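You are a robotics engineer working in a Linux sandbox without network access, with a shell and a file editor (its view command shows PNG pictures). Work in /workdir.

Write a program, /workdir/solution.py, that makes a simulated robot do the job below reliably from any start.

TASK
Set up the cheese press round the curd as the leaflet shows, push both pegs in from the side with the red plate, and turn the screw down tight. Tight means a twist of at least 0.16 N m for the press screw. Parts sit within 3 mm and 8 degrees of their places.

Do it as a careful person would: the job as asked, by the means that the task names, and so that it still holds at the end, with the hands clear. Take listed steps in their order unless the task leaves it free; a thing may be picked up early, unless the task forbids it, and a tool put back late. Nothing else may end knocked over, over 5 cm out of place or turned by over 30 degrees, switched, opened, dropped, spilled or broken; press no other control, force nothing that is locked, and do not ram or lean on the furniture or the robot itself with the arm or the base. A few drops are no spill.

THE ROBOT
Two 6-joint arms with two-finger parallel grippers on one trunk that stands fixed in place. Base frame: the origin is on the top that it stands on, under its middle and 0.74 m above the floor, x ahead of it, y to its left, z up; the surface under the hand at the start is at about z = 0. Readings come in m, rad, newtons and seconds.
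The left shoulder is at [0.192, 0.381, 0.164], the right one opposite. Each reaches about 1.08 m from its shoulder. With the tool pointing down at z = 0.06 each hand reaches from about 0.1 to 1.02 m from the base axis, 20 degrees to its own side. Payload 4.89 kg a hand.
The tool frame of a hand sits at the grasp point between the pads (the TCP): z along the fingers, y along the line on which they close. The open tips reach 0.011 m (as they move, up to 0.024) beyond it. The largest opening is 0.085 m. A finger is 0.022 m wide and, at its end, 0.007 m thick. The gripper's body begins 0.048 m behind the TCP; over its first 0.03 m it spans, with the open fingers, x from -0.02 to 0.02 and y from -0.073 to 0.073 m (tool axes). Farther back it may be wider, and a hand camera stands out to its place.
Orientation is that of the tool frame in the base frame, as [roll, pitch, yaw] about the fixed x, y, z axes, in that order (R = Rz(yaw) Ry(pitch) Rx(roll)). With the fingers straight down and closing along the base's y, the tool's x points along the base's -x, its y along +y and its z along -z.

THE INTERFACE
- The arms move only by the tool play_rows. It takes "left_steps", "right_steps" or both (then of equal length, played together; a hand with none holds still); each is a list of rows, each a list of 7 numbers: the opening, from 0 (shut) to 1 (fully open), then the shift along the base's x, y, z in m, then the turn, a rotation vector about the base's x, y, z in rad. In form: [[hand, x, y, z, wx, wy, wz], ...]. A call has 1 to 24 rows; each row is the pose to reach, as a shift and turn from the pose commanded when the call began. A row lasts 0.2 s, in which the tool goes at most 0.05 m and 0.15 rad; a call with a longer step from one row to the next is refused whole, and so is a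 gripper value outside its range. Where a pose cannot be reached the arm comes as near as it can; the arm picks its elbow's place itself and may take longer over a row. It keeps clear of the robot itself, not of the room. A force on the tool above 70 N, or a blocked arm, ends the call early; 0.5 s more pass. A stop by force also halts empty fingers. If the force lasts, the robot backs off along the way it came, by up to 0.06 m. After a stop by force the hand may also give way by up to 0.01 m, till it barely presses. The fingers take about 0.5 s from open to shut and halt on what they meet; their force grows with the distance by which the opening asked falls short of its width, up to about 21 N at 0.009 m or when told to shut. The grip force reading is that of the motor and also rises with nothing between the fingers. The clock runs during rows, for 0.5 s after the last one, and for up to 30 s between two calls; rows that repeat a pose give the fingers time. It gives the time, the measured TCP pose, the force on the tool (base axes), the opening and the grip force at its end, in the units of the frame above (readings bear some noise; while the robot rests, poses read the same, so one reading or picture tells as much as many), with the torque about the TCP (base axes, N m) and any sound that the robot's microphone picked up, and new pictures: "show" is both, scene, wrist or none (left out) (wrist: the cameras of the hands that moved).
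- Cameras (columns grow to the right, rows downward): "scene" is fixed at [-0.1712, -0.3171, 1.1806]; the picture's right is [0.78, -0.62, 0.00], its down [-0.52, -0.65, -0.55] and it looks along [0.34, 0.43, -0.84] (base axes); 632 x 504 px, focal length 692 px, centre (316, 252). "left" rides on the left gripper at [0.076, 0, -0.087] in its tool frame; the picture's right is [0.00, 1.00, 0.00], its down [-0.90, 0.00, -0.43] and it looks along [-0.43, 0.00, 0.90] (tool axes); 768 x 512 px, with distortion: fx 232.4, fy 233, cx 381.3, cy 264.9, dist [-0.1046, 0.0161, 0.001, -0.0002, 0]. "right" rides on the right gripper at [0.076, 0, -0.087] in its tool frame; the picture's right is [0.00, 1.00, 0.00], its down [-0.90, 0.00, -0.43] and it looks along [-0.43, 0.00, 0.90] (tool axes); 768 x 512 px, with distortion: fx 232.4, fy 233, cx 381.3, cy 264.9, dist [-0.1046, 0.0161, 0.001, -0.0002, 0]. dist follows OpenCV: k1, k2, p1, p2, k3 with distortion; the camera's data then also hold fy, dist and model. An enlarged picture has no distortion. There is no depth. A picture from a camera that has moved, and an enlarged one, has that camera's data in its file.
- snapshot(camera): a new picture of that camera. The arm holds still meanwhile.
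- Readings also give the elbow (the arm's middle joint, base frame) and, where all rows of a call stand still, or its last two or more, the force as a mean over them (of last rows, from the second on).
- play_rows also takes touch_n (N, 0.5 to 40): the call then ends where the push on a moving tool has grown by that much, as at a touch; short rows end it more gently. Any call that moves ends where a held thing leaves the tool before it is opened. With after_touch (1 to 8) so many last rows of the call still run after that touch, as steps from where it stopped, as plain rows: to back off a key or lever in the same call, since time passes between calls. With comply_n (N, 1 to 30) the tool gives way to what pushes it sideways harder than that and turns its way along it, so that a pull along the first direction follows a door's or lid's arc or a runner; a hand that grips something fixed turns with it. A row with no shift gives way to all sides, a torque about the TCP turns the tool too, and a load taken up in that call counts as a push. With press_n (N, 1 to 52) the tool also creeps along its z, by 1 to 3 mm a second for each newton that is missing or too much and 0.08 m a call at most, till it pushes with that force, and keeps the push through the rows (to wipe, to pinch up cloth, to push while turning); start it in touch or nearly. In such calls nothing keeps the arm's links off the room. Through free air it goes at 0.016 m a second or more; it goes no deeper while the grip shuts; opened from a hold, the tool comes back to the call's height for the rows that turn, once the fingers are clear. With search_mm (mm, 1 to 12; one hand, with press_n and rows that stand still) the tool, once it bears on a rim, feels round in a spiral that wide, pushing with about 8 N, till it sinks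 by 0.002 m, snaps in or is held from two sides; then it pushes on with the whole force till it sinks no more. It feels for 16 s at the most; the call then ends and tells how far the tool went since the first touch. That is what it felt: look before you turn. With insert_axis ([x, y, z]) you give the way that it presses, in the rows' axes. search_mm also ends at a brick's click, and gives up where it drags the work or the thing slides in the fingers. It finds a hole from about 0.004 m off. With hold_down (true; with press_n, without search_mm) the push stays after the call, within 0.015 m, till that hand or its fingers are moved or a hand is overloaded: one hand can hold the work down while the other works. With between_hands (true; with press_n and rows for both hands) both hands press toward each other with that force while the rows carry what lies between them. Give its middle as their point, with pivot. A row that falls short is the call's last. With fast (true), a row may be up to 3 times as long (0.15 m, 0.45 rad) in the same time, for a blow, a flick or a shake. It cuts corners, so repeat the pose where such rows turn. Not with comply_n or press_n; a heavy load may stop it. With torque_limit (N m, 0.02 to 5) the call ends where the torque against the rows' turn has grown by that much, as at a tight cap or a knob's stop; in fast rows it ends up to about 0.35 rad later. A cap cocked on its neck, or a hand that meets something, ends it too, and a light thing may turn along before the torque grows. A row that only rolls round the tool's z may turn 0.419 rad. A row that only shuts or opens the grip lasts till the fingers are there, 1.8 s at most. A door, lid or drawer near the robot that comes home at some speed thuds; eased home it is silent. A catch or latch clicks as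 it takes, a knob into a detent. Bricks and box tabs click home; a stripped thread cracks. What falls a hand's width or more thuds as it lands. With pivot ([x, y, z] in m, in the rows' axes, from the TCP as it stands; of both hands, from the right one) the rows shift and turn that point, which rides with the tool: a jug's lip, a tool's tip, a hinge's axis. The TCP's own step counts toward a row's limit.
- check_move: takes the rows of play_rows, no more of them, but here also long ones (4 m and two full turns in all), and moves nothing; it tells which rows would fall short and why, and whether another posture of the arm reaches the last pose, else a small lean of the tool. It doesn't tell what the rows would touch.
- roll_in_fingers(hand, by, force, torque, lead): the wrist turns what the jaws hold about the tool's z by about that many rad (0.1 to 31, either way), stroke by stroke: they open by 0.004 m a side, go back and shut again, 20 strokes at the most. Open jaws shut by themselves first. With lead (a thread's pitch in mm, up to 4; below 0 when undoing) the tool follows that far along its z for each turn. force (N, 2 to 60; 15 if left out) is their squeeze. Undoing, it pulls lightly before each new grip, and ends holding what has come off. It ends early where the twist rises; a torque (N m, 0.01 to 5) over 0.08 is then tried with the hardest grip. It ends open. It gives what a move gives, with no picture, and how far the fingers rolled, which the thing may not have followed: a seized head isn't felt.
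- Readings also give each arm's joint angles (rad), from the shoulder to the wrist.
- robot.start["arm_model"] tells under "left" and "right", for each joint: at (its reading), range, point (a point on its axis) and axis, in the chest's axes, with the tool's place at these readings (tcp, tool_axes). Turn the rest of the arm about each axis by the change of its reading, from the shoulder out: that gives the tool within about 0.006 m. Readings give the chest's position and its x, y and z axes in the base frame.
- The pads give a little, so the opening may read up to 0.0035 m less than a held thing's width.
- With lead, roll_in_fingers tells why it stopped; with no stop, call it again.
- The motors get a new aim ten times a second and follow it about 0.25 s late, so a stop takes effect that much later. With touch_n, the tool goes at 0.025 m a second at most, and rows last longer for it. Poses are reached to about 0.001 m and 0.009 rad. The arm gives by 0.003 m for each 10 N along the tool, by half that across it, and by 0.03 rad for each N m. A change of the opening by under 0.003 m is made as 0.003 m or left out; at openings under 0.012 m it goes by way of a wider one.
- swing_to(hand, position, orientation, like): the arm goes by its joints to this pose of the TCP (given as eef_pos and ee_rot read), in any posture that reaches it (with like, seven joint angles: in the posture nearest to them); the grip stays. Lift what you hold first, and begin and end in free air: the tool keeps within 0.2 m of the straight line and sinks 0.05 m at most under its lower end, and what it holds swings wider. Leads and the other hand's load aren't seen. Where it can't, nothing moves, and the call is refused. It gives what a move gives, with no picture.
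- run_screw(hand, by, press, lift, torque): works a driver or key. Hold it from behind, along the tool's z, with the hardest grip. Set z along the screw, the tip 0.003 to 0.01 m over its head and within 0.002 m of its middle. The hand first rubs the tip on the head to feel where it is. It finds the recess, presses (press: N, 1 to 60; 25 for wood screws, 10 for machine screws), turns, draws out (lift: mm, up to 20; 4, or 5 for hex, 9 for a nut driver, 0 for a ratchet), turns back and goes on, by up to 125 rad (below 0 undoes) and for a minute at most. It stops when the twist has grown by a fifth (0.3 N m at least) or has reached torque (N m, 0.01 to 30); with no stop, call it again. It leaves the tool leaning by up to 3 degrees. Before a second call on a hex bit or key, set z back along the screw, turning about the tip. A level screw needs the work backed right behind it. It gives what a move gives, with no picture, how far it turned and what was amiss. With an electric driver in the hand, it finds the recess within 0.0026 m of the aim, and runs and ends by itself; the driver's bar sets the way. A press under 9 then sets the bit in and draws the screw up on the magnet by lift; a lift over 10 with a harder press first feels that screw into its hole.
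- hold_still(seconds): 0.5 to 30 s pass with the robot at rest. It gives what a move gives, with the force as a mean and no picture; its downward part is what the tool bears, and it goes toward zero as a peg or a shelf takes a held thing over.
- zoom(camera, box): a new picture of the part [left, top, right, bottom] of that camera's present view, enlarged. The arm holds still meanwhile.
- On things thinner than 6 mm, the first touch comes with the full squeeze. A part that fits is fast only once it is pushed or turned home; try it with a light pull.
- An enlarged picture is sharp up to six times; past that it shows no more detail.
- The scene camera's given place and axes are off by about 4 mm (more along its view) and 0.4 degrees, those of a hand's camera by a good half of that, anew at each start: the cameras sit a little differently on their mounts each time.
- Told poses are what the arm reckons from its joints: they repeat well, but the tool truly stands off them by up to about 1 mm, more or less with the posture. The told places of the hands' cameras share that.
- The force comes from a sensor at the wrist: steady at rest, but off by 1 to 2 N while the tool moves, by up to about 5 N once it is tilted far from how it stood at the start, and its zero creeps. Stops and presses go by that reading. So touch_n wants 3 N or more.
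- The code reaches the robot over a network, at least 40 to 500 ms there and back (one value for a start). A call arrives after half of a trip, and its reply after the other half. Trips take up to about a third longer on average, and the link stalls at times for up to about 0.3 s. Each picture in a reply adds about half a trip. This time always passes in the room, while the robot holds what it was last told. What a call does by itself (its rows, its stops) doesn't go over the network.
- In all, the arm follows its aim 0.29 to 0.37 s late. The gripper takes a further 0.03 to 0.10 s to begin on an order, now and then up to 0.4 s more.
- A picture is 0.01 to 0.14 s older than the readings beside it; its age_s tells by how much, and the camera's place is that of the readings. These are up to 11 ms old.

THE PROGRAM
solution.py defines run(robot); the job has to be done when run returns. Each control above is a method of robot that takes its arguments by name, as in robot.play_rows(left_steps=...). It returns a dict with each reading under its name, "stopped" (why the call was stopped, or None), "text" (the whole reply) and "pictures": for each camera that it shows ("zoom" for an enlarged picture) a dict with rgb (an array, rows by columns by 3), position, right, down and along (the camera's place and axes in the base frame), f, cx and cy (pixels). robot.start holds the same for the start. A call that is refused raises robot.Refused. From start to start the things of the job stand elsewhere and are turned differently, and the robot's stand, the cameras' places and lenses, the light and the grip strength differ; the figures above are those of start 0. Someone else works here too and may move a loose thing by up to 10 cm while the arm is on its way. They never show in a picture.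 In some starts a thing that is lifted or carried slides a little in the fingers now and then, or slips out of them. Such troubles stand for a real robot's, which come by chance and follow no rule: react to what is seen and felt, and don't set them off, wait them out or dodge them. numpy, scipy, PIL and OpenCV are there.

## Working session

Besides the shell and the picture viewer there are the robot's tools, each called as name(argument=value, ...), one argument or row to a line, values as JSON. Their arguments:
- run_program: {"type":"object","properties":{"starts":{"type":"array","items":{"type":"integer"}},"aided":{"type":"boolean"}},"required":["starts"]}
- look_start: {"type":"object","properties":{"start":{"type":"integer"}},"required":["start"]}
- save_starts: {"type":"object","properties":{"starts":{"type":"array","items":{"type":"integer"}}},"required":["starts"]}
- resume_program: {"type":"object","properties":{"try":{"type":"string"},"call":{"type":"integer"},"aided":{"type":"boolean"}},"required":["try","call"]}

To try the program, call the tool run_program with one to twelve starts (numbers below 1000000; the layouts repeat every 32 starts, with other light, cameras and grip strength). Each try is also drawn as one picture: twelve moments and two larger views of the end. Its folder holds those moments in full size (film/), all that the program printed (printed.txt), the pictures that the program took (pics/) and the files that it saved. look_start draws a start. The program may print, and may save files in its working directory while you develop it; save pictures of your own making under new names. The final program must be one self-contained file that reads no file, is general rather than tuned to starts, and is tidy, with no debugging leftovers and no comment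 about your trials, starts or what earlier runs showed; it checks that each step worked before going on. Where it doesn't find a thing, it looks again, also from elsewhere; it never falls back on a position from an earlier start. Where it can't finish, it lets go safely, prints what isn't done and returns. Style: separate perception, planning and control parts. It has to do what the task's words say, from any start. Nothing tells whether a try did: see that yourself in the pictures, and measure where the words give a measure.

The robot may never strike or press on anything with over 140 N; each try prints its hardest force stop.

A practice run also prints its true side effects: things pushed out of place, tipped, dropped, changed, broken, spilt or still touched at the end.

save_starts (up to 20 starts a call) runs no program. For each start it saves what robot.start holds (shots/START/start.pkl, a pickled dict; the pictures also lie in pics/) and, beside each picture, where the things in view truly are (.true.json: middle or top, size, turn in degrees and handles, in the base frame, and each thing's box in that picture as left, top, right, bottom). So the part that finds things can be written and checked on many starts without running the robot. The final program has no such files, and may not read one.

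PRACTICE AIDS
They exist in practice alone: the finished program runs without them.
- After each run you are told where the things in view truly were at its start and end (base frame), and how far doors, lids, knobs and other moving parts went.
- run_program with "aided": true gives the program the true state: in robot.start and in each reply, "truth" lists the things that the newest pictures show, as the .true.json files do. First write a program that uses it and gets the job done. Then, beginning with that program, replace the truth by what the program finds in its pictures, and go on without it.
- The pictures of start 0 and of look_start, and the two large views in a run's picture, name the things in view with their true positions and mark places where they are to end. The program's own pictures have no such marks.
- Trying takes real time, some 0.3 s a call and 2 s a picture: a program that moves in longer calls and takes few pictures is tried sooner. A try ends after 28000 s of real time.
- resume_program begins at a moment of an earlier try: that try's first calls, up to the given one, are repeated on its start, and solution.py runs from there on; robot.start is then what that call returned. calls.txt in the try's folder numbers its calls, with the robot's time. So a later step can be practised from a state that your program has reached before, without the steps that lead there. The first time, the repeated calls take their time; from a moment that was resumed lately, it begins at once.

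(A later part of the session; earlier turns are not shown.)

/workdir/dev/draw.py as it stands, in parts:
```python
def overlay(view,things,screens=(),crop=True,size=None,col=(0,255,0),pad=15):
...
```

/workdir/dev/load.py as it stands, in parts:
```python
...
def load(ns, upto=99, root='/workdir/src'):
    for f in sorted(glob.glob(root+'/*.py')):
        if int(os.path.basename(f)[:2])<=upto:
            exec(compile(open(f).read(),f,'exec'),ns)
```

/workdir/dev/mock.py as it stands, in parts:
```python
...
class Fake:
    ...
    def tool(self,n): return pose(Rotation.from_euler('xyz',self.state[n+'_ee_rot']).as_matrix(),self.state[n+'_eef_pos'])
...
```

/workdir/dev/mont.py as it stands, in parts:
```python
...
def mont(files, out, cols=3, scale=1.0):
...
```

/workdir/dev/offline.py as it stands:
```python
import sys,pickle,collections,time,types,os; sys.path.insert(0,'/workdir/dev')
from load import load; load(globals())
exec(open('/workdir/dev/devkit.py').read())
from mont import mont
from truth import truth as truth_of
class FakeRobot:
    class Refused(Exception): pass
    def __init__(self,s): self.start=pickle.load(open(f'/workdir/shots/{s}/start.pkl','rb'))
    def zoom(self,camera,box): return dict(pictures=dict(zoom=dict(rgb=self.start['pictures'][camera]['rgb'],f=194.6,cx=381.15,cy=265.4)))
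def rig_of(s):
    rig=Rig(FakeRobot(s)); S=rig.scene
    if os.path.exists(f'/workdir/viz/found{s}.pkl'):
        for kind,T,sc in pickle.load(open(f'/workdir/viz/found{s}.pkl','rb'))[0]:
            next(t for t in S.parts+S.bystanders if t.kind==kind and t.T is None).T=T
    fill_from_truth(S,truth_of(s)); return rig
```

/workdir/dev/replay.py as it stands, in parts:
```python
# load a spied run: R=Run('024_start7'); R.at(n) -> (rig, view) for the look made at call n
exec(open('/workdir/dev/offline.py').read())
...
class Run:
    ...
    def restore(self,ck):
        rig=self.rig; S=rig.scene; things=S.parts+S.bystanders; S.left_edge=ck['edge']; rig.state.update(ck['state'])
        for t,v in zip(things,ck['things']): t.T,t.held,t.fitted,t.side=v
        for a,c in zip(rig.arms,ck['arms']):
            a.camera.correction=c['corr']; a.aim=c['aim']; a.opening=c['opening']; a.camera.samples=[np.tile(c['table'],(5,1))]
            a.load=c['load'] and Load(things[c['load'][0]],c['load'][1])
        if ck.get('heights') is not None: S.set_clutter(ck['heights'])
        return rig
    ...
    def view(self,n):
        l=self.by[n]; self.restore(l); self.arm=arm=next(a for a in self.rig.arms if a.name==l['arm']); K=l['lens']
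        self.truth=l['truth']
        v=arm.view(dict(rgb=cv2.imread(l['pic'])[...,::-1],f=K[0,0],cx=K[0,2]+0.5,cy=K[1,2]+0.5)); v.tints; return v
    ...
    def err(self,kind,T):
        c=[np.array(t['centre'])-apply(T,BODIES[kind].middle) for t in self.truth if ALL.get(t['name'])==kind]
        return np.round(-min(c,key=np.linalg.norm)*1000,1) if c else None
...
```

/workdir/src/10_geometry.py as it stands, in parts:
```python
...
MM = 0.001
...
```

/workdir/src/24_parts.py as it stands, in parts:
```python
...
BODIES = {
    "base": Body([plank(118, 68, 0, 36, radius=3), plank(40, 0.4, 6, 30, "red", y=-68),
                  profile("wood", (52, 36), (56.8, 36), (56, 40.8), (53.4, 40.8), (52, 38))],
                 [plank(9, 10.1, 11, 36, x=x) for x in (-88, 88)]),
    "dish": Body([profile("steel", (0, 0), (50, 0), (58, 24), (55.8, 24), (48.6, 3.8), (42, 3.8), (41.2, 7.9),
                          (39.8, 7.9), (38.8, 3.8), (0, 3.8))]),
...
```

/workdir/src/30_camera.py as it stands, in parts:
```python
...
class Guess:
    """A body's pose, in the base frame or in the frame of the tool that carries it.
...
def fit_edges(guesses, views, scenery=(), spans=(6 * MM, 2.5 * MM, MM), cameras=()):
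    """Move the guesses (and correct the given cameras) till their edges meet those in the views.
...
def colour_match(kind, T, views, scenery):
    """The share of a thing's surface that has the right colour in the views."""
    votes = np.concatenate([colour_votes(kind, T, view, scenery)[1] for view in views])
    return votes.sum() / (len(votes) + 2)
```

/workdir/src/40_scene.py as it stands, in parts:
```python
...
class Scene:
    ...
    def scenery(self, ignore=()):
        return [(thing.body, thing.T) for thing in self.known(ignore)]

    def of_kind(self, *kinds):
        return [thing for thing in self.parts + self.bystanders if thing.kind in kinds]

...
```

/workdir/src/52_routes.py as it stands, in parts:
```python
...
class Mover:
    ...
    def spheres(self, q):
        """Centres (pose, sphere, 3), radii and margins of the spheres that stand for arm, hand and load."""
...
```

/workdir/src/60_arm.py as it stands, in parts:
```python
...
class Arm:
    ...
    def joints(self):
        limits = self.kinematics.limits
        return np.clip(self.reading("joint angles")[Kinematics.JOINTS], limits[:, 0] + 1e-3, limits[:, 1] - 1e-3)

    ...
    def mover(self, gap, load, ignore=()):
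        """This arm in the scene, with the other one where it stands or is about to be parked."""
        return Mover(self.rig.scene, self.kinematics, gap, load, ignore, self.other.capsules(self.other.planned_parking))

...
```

resume_program(
  try="024_start3",
  call=423,
  aided=true,
)

```text
start 3: the program ran to its end; ended at 967 s after 126 calls; force stops 0; side effects: none; picture: runs/026_start3/film.png
truly, at the start (base frame, m): cheese press base middle [0.362, 0.306, 0.021], turned -88.0 degrees; press post middle [0.083, -0.067, 0.096], turned -154.0 degrees; locking peg middle [0.556, -0.041, 0.006], turned -53.0 degrees; press post middle [0.477, 0.369, 0.096], turned -69.0 degrees; locking peg middle [0.214, 0.15, 0.006], turned -59.0 degrees; whey dish middle [0.262, 0.543, 0.012], turned -87.0 degrees; drainer middle [0.144, 0.682, 0.009], turned -149.0 degrees; round curd middle [0.315, 0.67, 0.018], turned -103.0 degrees; mould hoop middle [0.392, 0.51, 0.026], turned 113.0 degrees; follower middle [0.155, 0.266, 0.017], turned 77.0 degrees; pressure block middle [0.332, 0.085, 0.013], turned -179.0 degrees; cross beam middle [0.239, 0.333, 0.015], turned -86.0 degrees; press screw middle [0.248, 0.065, 0.016], turned -95.0 degrees; post holder middle [0.445, 0.06, 0.017], turned -90.0 degrees; gingerbread man middle [0.46, -0.145, 0.045], turned -90.0 degrees; yellow lollipop middle [0.355, -0.157, 0.037], turned -90.0 degrees
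truly, at the end (base frame, m): cheese press base middle [0.36, 0.306, 0.021], turned -96.0 degrees; press post middle [0.351, 0.219, 0.107], turned -96.0 degrees; locking peg middle [0.356, 0.395, 0.182], turned -94.0 degrees; press post middle [0.369, 0.394, 0.107], turned 84.0 degrees; locking peg middle [0.347, 0.219, 0.182], turned -95.0 degrees; whey dish middle [0.361, 0.306, 0.048], turned -153.0 degrees; drainer middle [0.361, 0.307, 0.049], turned 101.0 degrees; mould hoop middle [0.362, 0.307, 0.071], turned 137.0 degrees; follower middle [0.362, 0.306, 0.097], turned 116.0 degrees; pressure block middle [0.362, 0.306, 0.115], turned -155.0 degrees; cross beam middle [0.36, 0.306, 0.169], turned 84.0 degrees; press screw middle [0.36, 0.306, 0.173], turned 97.0 degrees; curd saucer middle [0.41, 0.635, 0.004], turned -90.0 degrees; garden board middle [0.38, -0.515, 0.011], turned -90.0 degrees; leaflet middle [0.618, -0.515, 0.133], turned -90.0 degrees; sugar stick middle [0.224, -0.515, 0.015], turned 0.0 degrees
giving up: test
not done: the screw is not tight
```

```bash
cd /workdir && grep -vE "refit|found" runs/026_start3/log.txt | cut -c1-220
```

```text
[425 751s c1] -- tighten 
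[429 756s c2]   screw gap 8.5 e[ 1.   0.1 -2.9]
[431 762s c2]     go touch 5 -> False off[-0.3 -0.1  0.6] F[ 0.  -0.5  0.5] gap 66.1
[432 763s c2] sign [np.float64(-1.0)] left
[435 771s c2]     grip gap 50.7 f36.4
[436 775s c2] None 2.5
[437 778s c2] None 5.0
[438 778s c2] PEEK 5.0 [360.8 304.6 225. ] [-1.3 -0.1  3.5] [ 0.06 -0.08  0.03] 50.7 [([362.0, 306.0, 21.0], -88.0), ([346.0, 392.0, 182.0], -86.0), ([360.0, 217.0, 182.0], -88.0), ([361.0, 305.0, 182.0], 179.0)]
[442 791s c2]     grip gap 52.1 f36.6
[443 794s c2] None 7.5
[444 797s c2] None 10.0
[445 797s c2] PEEK 10.0 [361.2 304.8 223. ] [ 0.  -0.4  0.2] [0.05 0.03 0.04] 52.1 [([362.0, 306.0, 21.0], -88.0), ([346.0, 392.0, 182.0], -86.0), ([360.0, 217.0, 182.0], -88.0), ([361.0, 305.0, 180.0], -108.0)]
[449 809s c2]     grip gap 50.1 f36.9
[450 814s c2] None 12.5
[451 817s c2] None 15.0
[452 817s c2] PEEK 15.0 [361.3 305.1 221.8] [-0.5 -0.8  0.6] [ 0.14 -0.1   0.04] 50.1 [([362.0, 306.0, 21.0], -88.0), ([346.0, 392.0, 182.0], -86.0), ([359.0, 217.0, 182.0], -88.0), ([361.0, 305.0, 179.0], -34.0)]
[456 829s c2]     grip gap 44.8 f36.0
[457 832s c2] None 17.5
[458 835s c2] None 20.0
[459 835s c2] PEEK 20.0 [361.3 305.2 220.1] [-0.5 -0.9  0. ] [ 0.13 -0.1   0.04] 44.8 [([362.0, 306.0, 21.0], -88.0), ([346.0, 392.0, 182.0], -86.0), ([359.0, 217.0, 182.0], -88.0), ([361.0, 305.0, 178.0], 40.0)]
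[463 847s c2]     grip gap 49.6 f36.7
[464 850s c2] None 22.5
[465 853s c2] None 25.0
[466 853s c2] PEEK 25.0 [361.1 305.  218.6] [-0.6 -0.4  0.2] [ 0.09 -0.08  0.04] 49.6 [([362.0, 306.0, 21.0], -88.0), ([346.0, 393.0, 182.0], -86.0), ([359.0, 217.0, 182.0], -88.0), ([361.0, 305.0, 176.0], 113.0)]
[470 865s c2]     grip gap 51.5 f36.3
[471 869s c2] None 27.5
[472 872s c2] None 30.0
[473 872s c2] PEEK 30.0 [360.9 304.8 217.4] [-0.7  0.1  1. ] [ 0.03 -0.08  0.03] 51.5 [([362.0, 306.0, 21.0], -88.0), ([346.0, 393.0, 182.0], -86.0), ([359.0, 217.0, 182.0], -88.0), ([361.0, 305.0, 175.0], -173.0)]
[477 884s c2]     grip gap 51.2 f36.6
[478 888s c2] None 32.5
[479 890s c2] None 35.0
[480 890s c2] PEEK 35.0 [360.9 304.7 216.1] [-0.1 -0.2 -0.1] [0.09 0.04 0.04] 51.2 [([362.0, 306.0, 21.0], -88.0), ([346.0, 393.0, 182.0], -86.0), ([359.0, 217.0, 182.0], -89.0), ([361.0, 305.0, 174.0], -99.0)]
[484 903s c2]     grip gap 46.5 f36.8
[485 904s c2] 35.15 [ 0.   -0.01  0.03] [-0.1  0.6  0.7] 2.340
[486 906s c2] 35.30 [0.13 0.   0.02] [ 0.3 -0.3  0.1] 2.192
[487 907s c2] 35.45 [ 0.03 -0.08  0.02] [0.  0.7 0.1] 2.046
[488 908s c2] 35.60 [ 0.08 -0.05  0.02] [-0.3  0.2  0.6] 1.895
[489 910s c2] 35.75 [ 0.19 -0.01  0.02] [ 0.3 -0.6  0.7] 1.745
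[490 911s c2] 35.90 [ 0.02 -0.03  0.03] [0.1 0.8 0.5] 1.592
[491 912s c2] 36.05 [ 0.07 -0.05  0.02] [-0.1  0.5  0.1] 1.443
[492 914s c2] 36.20 [ 0.15 -0.07  0.01] [-0.1 -0.1  0.5] 1.295
[493 915s c2] 36.35 [ 0.08 -0.01  0.03] [ 0.2  0.3 -1. ] 1.147
[494 916s c2] 36.50 [ 0.14 -0.15  0.02] [-0.5  0.   0.2] 0.997
[495 918s c2] 36.65 [ 0.09 -0.07  0.02] [0.1 0.2 1. ] 0.843
[496 919s c2] 36.80 [ 0.17 -0.03  0.02] [ 0.  -0.2  0.4] 0.700
[497 920s c2] 36.95 [ 0.13 -0.07  0.02] [-0.2 -0.6  0.3] 0.545
[498 922s c2] 37.10 [0.14 0.03 0.01] [ 0.5 -1.  -0.1] 0.394
[499 923s c2] 37.25 [0.16 0.1  0.02] [ 0.8 -1.2  0.1] 0.248
[500 925s c2] 37.40 [ 0.09 -0.04  0.07] [-0.3 -0.8  0. ] 0.099
[501 925s c2] PEEK  [361.  305.1 215.6] [-0.3 -0.8  0. ] [ 0.09 -0.04  0.07] 45.1 [([362.0, 306.0, 21.0], -88.0), ([346.0, 393.0, 182.0], -86.0), ([358.0, 217.0, 182.0], -89.0), ([360.0, 305.0, 173.0], 128.0)]
[502 926s c2] 37.43 [ 0.11 -0.07  0.1 ] [-0.6 -0.6  0.1] 0.073
[503 926s c2] PEEK  [361.  305.1 215.7] [-0.6 -0.6  0.1] [ 0.11 -0.07  0.1 ] 45.1 [([362.0, 306.0, 21.0], -88.0), ([346.0, 393.0, 182.0], -86.0), ([358.0, 217.0, 182.0], -89.0), ([360.0, 305.0, 173.0], 127.0)]
[504 928s c2] 37.46 [ 0.08 -0.17  0.1 ] [-1.2 -0.3  0.6] 0.042
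[505 928s c2] PEEK  [361.  305.2 215.8] [-1.2 -0.3  0.6] [ 0.08 -0.17  0.1 ] 45.1 [([362.0, 306.0, 21.0], -88.0), ([347.0, 393.0, 182.0], -87.0), ([357.0, 217.0, 182.0], -90.0), ([360.0, 305.0, 173.0], 125.0)]
[506 929s c2] 37.49 [ 0.15 -0.02  0.12] [ 0.  -0.7  1.4] 0.007
[507 929s c2] PEEK  [361.1 305.2 215.9] [ 0.  -0.7  1.4] [ 0.15 -0.02  0.12] 45.1 [([362.0, 306.0, 21.0], -88.0), ([348.0, 393.0, 182.0], -87.0), ([356.0, 217.0, 183.0], -91.0), ([361.0, 305.0, 174.0], 123.0)]
[508 931s c2] 37.52 [ 0.14 -0.12  0.12] [-0.2 -0.4  0.1] -0.017
[509 931s c2] PEEK  [361.1 304.8 216. ] [-0.2 -0.4  0.1] [ 0.14 -0.12  0.12] 45.1 [([362.0, 306.0, 21.0], -88.0), ([348.0, 393.0, 182.0], -88.0), ([356.0, 217.0, 183.0], -91.0), ([361.0, 305.0, 174.0], 122.0)]
[510 932s c2] 37.55 [-0.1  -0.22  0.16] [0.4 0.3 0.3] -0.049
[511 932s c2] PEEK  [361.6 304.8 215.8] [0.4 0.3 0.3] [-0.1  -0.22  0.16] 45.1 [([362.0, 306.0, 21.0], -88.0), ([348.0, 393.0, 182.0], -88.0), ([356.0, 217.0, 183.0], -91.0), ([361.0, 305.0, 174.0], 120.0)]
[512 934s c2] 37.58 [ 0.04 -0.02  0.19] [ 1.1 -0.9  0.5] -0.073
[513 934s c2] PEEK  [360.9 305.5 216.1] [ 1.1 -0.9  0.5] [ 0.04 -0.02  0.19] 45.1 [([362.0, 306.0, 21.0], -88.0), ([347.0, 394.0, 182.0], -88.0), ([356.0, 218.0, 183.0], -91.0), ([360.0, 305.0, 174.0], 119.0)]
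[514 935s c2] 37.61 [ 0.19 -0.22  0.2 ] [-0.5 -0.7  0.6] -0.108
[515 935s c2] PEEK  [361.  305.1 216.1] [-0.5 -0.7  0.6] [ 0.19 -0.22  0.2 ] 45.1 [([362.0, 306.0, 21.0], -88.0), ([348.0, 393.0, 182.0], -88.0), ([356.0, 217.0, 183.0], -91.0), ([360.0, 305.0, 174.0], 117.0)]
[516 937s c2] 37.64 [ 0.2  -0.11  0.22] [-0.4 -1.3  0.5] -0.138
[517 937s c2] PEEK  [361.3 305.2 216.1] [-0.4 -1.3  0.5] [ 0.2  -0.11  0.22] 45.1 [([362.0, 306.0, 21.0], -88.0), ([348.0, 393.0, 182.0], -88.0), ([356.0, 217.0, 183.0], -91.0), ([361.0, 305.0, 174.0], 115.0)]
[518 938s c2] 37.67 [ 0.12 -0.04  0.22] [-0.3 -1.   0.8] -0.168
[519 938s c2] PEEK  [361.4 305.2 216.1] [-0.3 -1.   0.8] [ 0.12 -0.04  0.22] 45.1 [([362.0, 306.0, 21.0], -88.0), ([348.0, 393.0, 182.0], -88.0), ([356.0, 217.0, 182.0], -91.0), ([361.0, 305.0, 174.0], 113.0)]
[520 940s c2] 37.70 [0.12 0.06 0.25] [ 0.2 -1.   0.6] -0.194
[521 940s c2] PEEK  [361.4 305.2 216.1] [ 0.2 -1.   0.6] [0.12 0.06 0.25] 45.1 [([362.0, 306.0, 21.0], -88.0), ([348.0, 393.0, 182.0], -88.0), ([356.0, 217.0, 182.0], -91.0), ([361.0, 305.0, 174.0], 112.0)]
[522 941s c2] 37.73 [ 0.11 -0.01  0.27] [-0.3 -0.9  0.3] -0.220
[523 941s c2] PEEK  [361.3 305.2 216.1] [-0.3 -0.9  0.3] [ 0.11 -0.01  0.27] 45.1 [([362.0, 306.0, 21.0], -88.0), ([348.0, 393.0, 182.0], -88.0), ([356.0, 217.0, 182.0], -91.0), ([361.0, 305.0, 174.0], 110.0)]
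[524 943s c2] 37.76 [ 0.14 -0.02  0.3 ] [-0.4 -1.1  0.1] -0.251
[525 943s c2] PEEK  [361.3 305.2 216.1] [-0.4 -1.1  0.1] [ 0.14 -0.02  0.3 ] 45.1 [([362.0, 306.0, 21.0], -88.0), ([348.0, 393.0, 182.0], -88.0), ([356.0, 217.0, 182.0], -91.0), ([361.0, 305.0, 174.0], 109.0)]
[526 944s c2] 37.79 [0.06 0.03 0.31] [ 0.  -0.7  0.1] -0.286
[527 944s c2] PEEK  [361.3 305.2 216.1] [ 0.  -0.7  0.1] [0.06 0.03 0.31] 45.1 [([362.0, 306.0, 21.0], -88.0), ([348.0, 394.0, 182.0], -88.0), ([356.0, 217.0, 182.0], -91.0), ([361.0, 305.0, 174.0], 107.0)]
[528 946s c2] 37.82 [-0.05  0.03  0.3 ] [0.  0.1 0.5] -0.312
[529 946s c2] PEEK  [361.3 305.2 216.1] [0.  0.1 0.5] [-0.05  0.03  0.3 ] 45.1 [([362.0, 306.0, 21.0], -88.0), ([348.0, 394.0, 182.0], -88.0), ([356.0, 217.0, 182.0], -91.0), ([361.0, 305.0, 174.0], 105.0)]
[530 947s c2] 37.85 [ 0.14 -0.06  0.29] [-0.6 -1.1 -0.1] -0.339
[531 947s c2] PEEK  [361.3 305.2 216.1] [-0.6 -1.1 -0.1] [ 0.14 -0.06  0.29] 45.1 [([362.0, 306.0, 21.0], -88.0), ([348.0, 394.0, 182.0], -88.0), ([356.0, 217.0, 182.0], -91.0), ([361.0, 305.0, 174.0], 104.0)]
[532 949s c2] 37.88 [0.07 0.   0.69] [ 0.  -0.9  0.4] -0.363
[533 949s c2] PEEK  [361.3 305.2 216.2] [ 0.  -0.9  0.4] [0.07 0.   0.69] 44.8 [([362.0, 306.0, 21.0], -88.0), ([349.0, 394.0, 183.0], -88.0), ([355.0, 218.0, 183.0], -91.0), ([361.0, 306.0, 174.0], 103.0)]
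[534 950s c2] 37.91 [0.14 0.05 1.06] [ 0.3 -1.5  0.4] -0.382
[535 950s c2] PEEK  [361.3 305.3 216.2] [ 0.3 -1.5  0.4] [0.14 0.05 1.06] 45.1 [([361.0, 306.0, 21.0], -88.0), ([349.0, 394.0, 183.0], -89.0), ([354.0, 218.0, 183.0], -91.0), ([361.0, 306.0, 174.0], 102.0)]
[536 952s c2] 37.94 [ 0.18 -0.07  1.06] [-0.5 -1.8  0.8] -0.412
[537 952s c2] PEEK  [361.  305.1 216.2] [-0.5 -1.8  0.8] [ 0.18 -0.07  1.06] 45.1 [([361.0, 305.0, 21.0], -89.0), ([351.0, 394.0, 183.0], -90.0), ([352.0, 218.0, 183.0], -93.0), ([360.0, 305.0, 174.0], 101.0)]
[538 953s c2] 37.97 [0.   0.01 0.99] [-1.  -0.1 -0.1] -0.440
[539 953s c2] PEEK  [360.8 305.5 216.2] [-1.  -0.1 -0.1] [0.   0.01 0.99] 45.1 [([360.0, 306.0, 21.0], -91.0), ([353.0, 395.0, 183.0], -92.0), ([349.0, 218.0, 183.0], -94.0), ([360.0, 306.0, 174.0], 99.0)]
[540 955s c2] 38.00 [ 0.11 -0.07  1.11] [-1.4 -0.7  0.4] -0.469
[541 955s c2] PEEK  [360.7 305.7 216.2] [-1.4 -0.7  0.4] [ 0.11 -0.07  1.11] 45.1 [([360.0, 306.0, 21.0], -92.0), ([356.0, 395.0, 183.0], -93.0), ([347.0, 219.0, 183.0], -96.0), ([360.0, 306.0, 174.0], 98.0)]
[542 956s c2] 38.03 [ 0.13 -0.03  1.09] [-0.1 -0.9  0.1] -0.499
[543 956s c3] PEEK  [361.  305.4 216.2] [-0.1 -0.9  0.1] [ 0.13 -0.03  1.09] 45.1 [([361.0, 306.0, 21.0], -94.0), ([359.0, 395.0, 183.0], -95.0), ([345.0, 219.0, 183.0], -97.0), ([360.0, 306.0, 174.0], 96.0)]
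[544 958s c3] 38.06 [0.18 0.01 1.03] [ 0.9 -0.8  0.3] -0.532
[545 958s c3] PEEK  [360.6 305.2 216.3] [ 0.9 -0.8  0.3] [0.18 0.01 1.03] 45.1 [([360.0, 306.0, 21.0], -96.0), ([361.0, 395.0, 183.0], -97.0), ([341.0, 220.0, 183.0], -99.0), ([360.0, 306.0, 174.0], 94.0)]
[547 960s c3] PEEK  [360.5 305.3 216. ] [-0.9 -0.1  0.3] [ 0.05 -0.1  -0.02] 66.1 [([360.0, 306.0, 21.0], -96.0), ([356.0, 395.0, 182.0], -94.0), ([347.0, 219.0, 182.0], -95.0), ([360.0, 306.0, 173.0], 97.0)]
[549 967s c3] END
```

```bash
cd /workdir
cat > /tmp/a.py <<'E'
exec(open('/workdir/dev/replay.py').read())
ims=[]
for name,ns in (('024_start3',(399,409,412,415,423,426)),('024_start7',(440,450,462,465,474,447))):
  R=Run(name)
  for n in ns:
    v=R.view(n); S=R.rig.scene; a=R.arm; th=S.of_kind('screw')[0]
    nxt=next(l for l in R.looks if l['n']>n+1); 
    if a.load: T=a.tool@(nxt['arms'][R.rig.arms.index(a)]['load'] or (0,a.load.T))[1]
    else: T=nxt['things'][12][0] if nxt['things'][12][0] is not None else th.T
    g=Guess(BODIES['screw'],T,np.ones(6)*1e-5); fit_edges([g],[v],S.scenery([th]),(MM,))
    print(name,n,round(g.support,2),round(colour_match('screw',T,[v],S.scenery([th])),2),R.err('screw',T))
    ims.append(overlay(v,[(th.body,T)],S.scenery([th]),size=(480,400),pad=30))
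mont(ims,'/tmp/m.png',4,0.85)
E
python /tmp/a.py
```

```text
024_start3 399 0.7 0.65 [ 0.4 -0.3 -1.6]
024_start3 409 0.87 0.78 [ 1.7 -0.6 -1.2]
024_start3 412 0.93 0.86 [ 2.5  0.4 -2.1]
024_start3 415 0.92 0.83 [ 3.   0.9 -2. ]
024_start3 423 0.89 0.4 [-0.4 -0.4 -0.1]
024_start3 426 0.67 0.95 [ 0.9 -0.2 -4.1]
024_start7 440 0.82 0.82 [ 0.4 -0.1  0.3]
024_start7 450 0.91 0.9 [ 0.7  0.  -1.3]
024_start7 462 0.88 0.49 [-1.  -0.9  0.1]
024_start7 465 0.43 0.87 [ 0.   0.5 -5. ]
024_start7 474 0.92 0.92 [ 0.1 -0.  -1.8]
024_start7 447 0.9 0.84 [1.  0.1 0.3]
```

View /tmp/m.png

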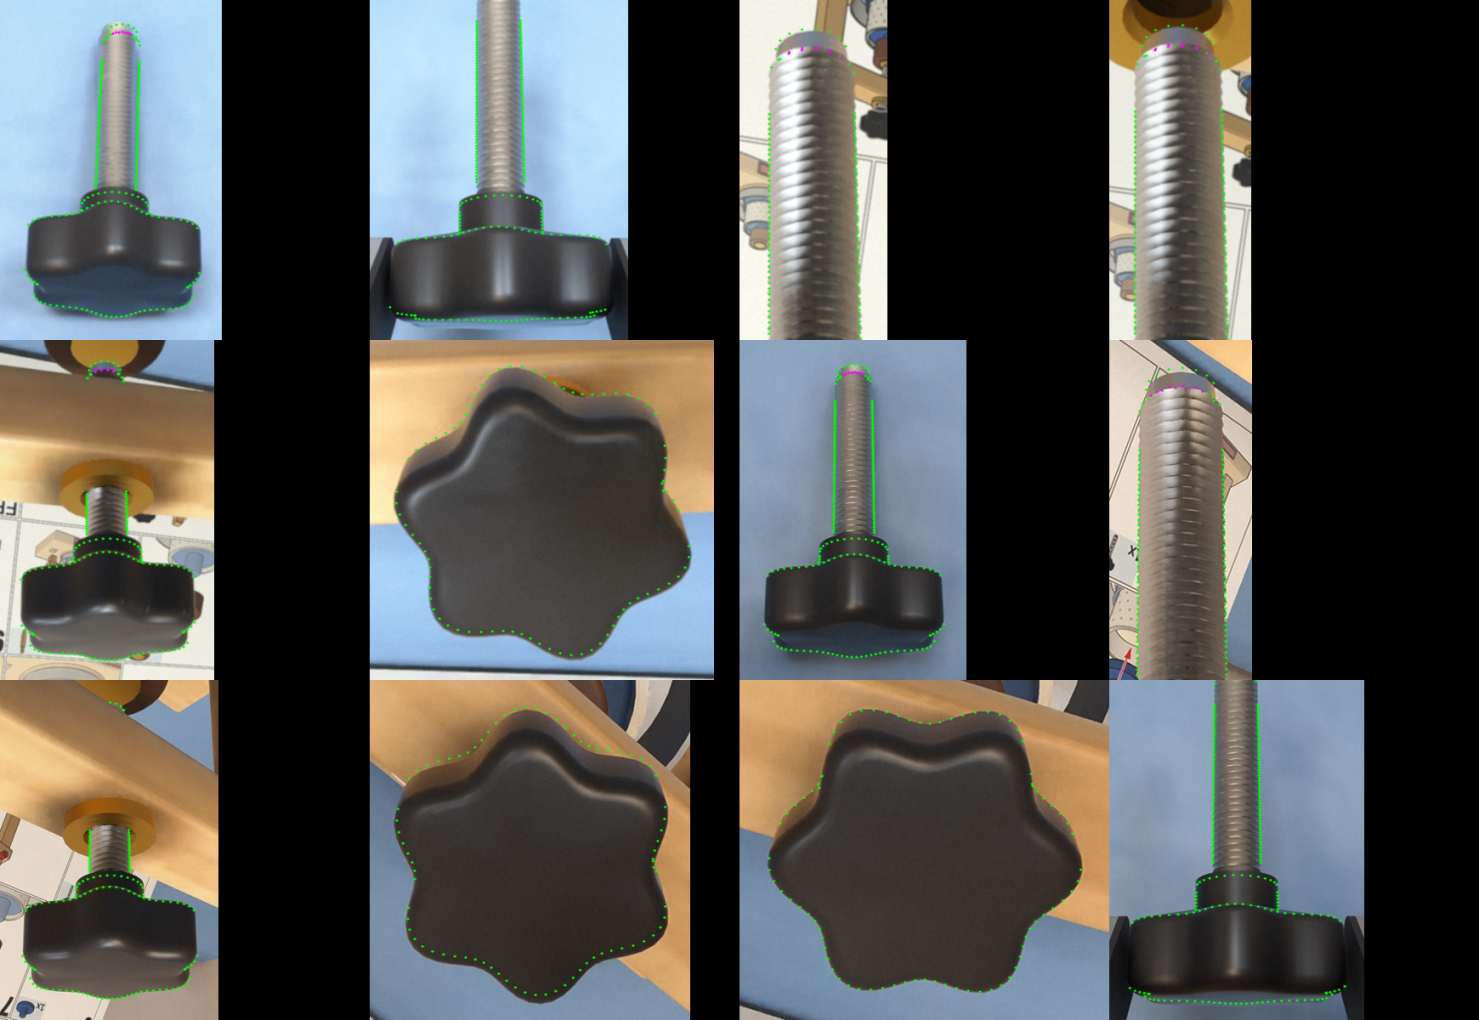

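```bash
cd /workdir && ls runs/024_start14/film; cat > /tmp/a.py <<'E'
exec(open('/workdir/dev/replay.py').read())
R=Run('024_start14')
print({t['name'] for l in R.looks for t in l['truth']})
for l in R.looks:
    R.restore(l); a=R.rig.arms[0]; m=a.mover(a.gap,None); c,r,_=m.spheres(a.joints[None]); c=c[0]; e=R.rig.scene.left_edge
    k=np.argmax(c[:,1]+r-2.15*(c[:,0]+0.12))
    d=[t for t in l['truth'] if 'door' in t['name']]
    if c[k,1]>0.6 or d: print(l['n'],round(l['state']['clock']),'edge',round(e,3),np.round(a.joints,2),np.round(c[k],2),k,d[:1])
E
python /tmp/a.py | cut -c1-250 | awk 'NR%2==1' | head -50
```

```text
00_0s.png
01_32s.png
02_63s.png
03_124s.png
04_162s.png
05_211s.png
06_249s.png
07_313s.png
08_391s.png
09_514s.png
10_651s.png
11_763s.png
{'door gable', 'pressure block', 'cross beam', 'side wall', 'sugar stick', 'follower', 'drainer', 'mould hoop', 'post holder', 'garden board', 'round curd', 'whey dish', 'cheese press base', 'locking peg', 'leaflet', 'roof panel', 'press post', 'stic
23 40 edge 0.45 [-1.   -0.14  1.71  1.56  1.57 -0.  ] [0.03 0.37 0.58] 20 [{'name': 'door gable', 'centre': [0.475, -0.375, 0.059], 'size': [0.147, 0.007, 0.105], 'yaw': -90.0, 'tilt': 0, 'foot_top_z': [0.006, 0.111]}]
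48 82 edge 0.45 [-1.35 -0.37  1.88  1.52  1.57 -1.35] [0.1  0.66 0.58] 32 []
82 196 edge 0.775 [-0.19 -0.22  2.51  2.03  1.79  0.88] [-0.03  0.4   0.58] 20 [{'name': 'door gable', 'centre': [0.475, -0.375, 0.059], 'size': [0.147, 0.007, 0.105], 'yaw': -90.0, 'tilt': 0, 'foot_top_z': [0.006, 0.111]}]
90 210 edge 0.775 [ 0.63 -0.17  2.46  2.33  1.91 -0.12] [-0.09  0.34  0.58] 19 [{'name': 'door gable', 'centre': [0.475, -0.375, 0.059], 'size': [0.147, 0.007, 0.105], 'yaw': -90.0, 'tilt': 0, 'foot_top_z': [0.006, 0.111]}]
92 210 edge 0.775 [ 0.63 -0.17  2.46  2.33  1.91 -0.12] [-0.09  0.34  0.58] 19 [{'name': 'door gable', 'centre': [0.475, -0.375, 0.059], 'size': [0.147, 0.007, 0.105], 'yaw': -90.0, 'tilt': 0, 'foot_top_z': [0.006, 0.111]}]
95 214 edge 0.775 [ 0.64 -0.12  2.5   2.44  1.93 -0.11] [-0.07  0.33  0.59] 19 [{'name': 'door gable', 'centre': [0.475, -0.375, 0.059], 'size': [0.147, 0.007, 0.105], 'yaw': -90.0, 'tilt': 0, 'foot_top_z': [0.006, 0.111]}]
102 224 edge 0.775 [ 0.72 -0.24  2.39  2.17  1.93 -0.03] [-0.12  0.37  0.58] 19 [{'name': 'door gable', 'centre': [0.475, -0.375, 0.059], 'size': [0.147, 0.007, 0.105], 'yaw': -90.0, 'tilt': 0, 'foot_top_z': [0.006, 0.111]}]
237 536 edge 0.775 [-1.35 -0.36  1.88  1.52  1.57 -1.36] [0.1  0.66 0.58] 32 []
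244 546 edge 0.775 [-1.   -0.14  1.72  1.57  1.57 -0.  ] [0.03 0.37 0.58] 20 [{'name': 'door gable', 'centre': [0.475, -0.375, 0.059], 'size': [0.147, 0.007, 0.105], 'yaw': -90.0, 'tilt': 0, 'foot_top_z': [0.006, 0.111]}]
260 592 edge 0.775 [-1.   -0.14  1.72  1.57  1.57 -0.  ] [0.03 0.37 0.58] 20 [{'name': 'door gable', 'centre': [0.475, -0.375, 0.059], 'size': [0.147, 0.007, 0.105], 'yaw': -90.0, 'tilt': 0, 'foot_top_z': [0.006, 0.111]}]
279 617 edge 0.775 [ 0.73 -0.68  2.11  1.65  1.76  0.7 ] [-0.24  0.48  0.49] 19 [{'name': 'door gable', 'centre': [0.475, -0.375, 0.059], 'size': [0.147, 0.007, 0.105], 'yaw': -90.0, 'tilt': 0, 'foot_top_z': [0.006, 0.111]}]
300 673 edge 0.775 [-1.   -0.14  1.72  1.57  1.57 -0.  ] [0.03 0.37 0.58] 20 [{'name': 'door gable', 'centre': [0.475, -0.375, 0.059], 'size': [0.147, 0.007, 0.105], 'yaw': -90.0, 'tilt': 0, 'foot_top_z': [0.006, 0.111]}]
306 681 edge 0.775 [-1.   -0.14  1.72  1.57  1.57 -0.  ] [0.03 0.37 0.58] 20 [{'name': 'door gable', 'centre': [0.475, -0.375, 0.059], 'size': [0.147, 0.007, 0.105], 'yaw': -90.0, 'tilt': 0, 'foot_top_z': [0.006, 0.111]}]
320 720 edge 0.775 [-1.   -0.14  1.72  1.57  1.57 -0.  ] [0.03 0.37 0.58] 20 [{'name': 'door gable', 'centre': [0.475, -0.375, 0.059], 'size': [0.147, 0.007, 0.105], 'yaw': -90.0, 'tilt': 0, 'foot_top_z': [0.006, 0.111]}]
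```

View /workdir/runs/024_start14/film.png

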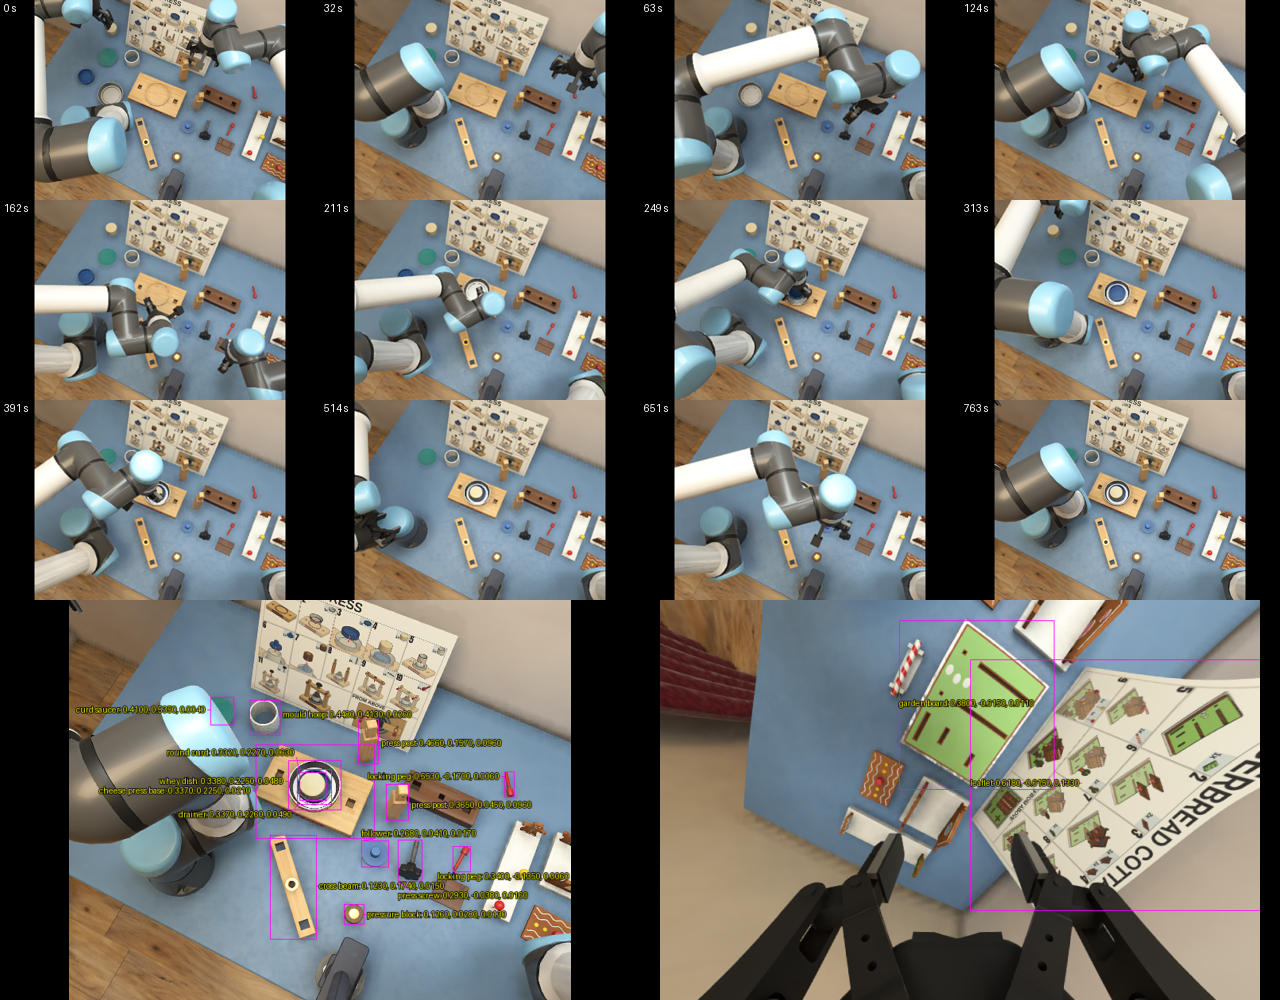

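```bash
cd /workdir && wc -l src/*.py dev/*.py
```

```text
    12 src/00_head.py
    81 src/10_geometry.py
   291 src/20_solids.py
   100 src/22_robot_shapes.py
   121 src/24_parts.py
   231 src/30_camera.py
   240 src/34_finder.py
   204 src/40_scene.py
    85 src/50_kinematics.py
   115 src/52_routes.py
    71 src/54_grasps.py
    95 src/55_places.py
   178 src/56_transfers.py
   220 src/60_arm.py
   137 src/70_looking.py
   255 src/80_skills.py
   114 src/90_main.py
     7 dev/build.py
    28 dev/devkit.py
    32 dev/dims.py
    16 dev/draw.py
     2 dev/ed.py
    47 dev/exp1.py
    54 dev/exp2.py
    28 dev/exp3.py
    20 dev/exp4.py
    25 dev/exp5.py
    13 dev/exp6.py
    13 dev/exp7.py
    31 dev/exphead.py
   100 dev/expkit.py
    14 dev/kin_test.py
     5 dev/load.py
     7 dev/m15.py
    15 dev/m7.py
    52 dev/measure.py
    44 dev/mock.py
    12 dev/mont.py
    15 dev/offline.py
    17 dev/plan_test.py
    45 dev/qlib.py
    33 dev/replay.py
    30 dev/rz.py
    92 dev/spy.py
    11 dev/surv.py
    19 dev/t.py
    13 dev/t2.py
    15 dev/t3.py
    18 dev/t4.py
    15 dev/truth.py
    44 dev/why.py
  3482 total
```

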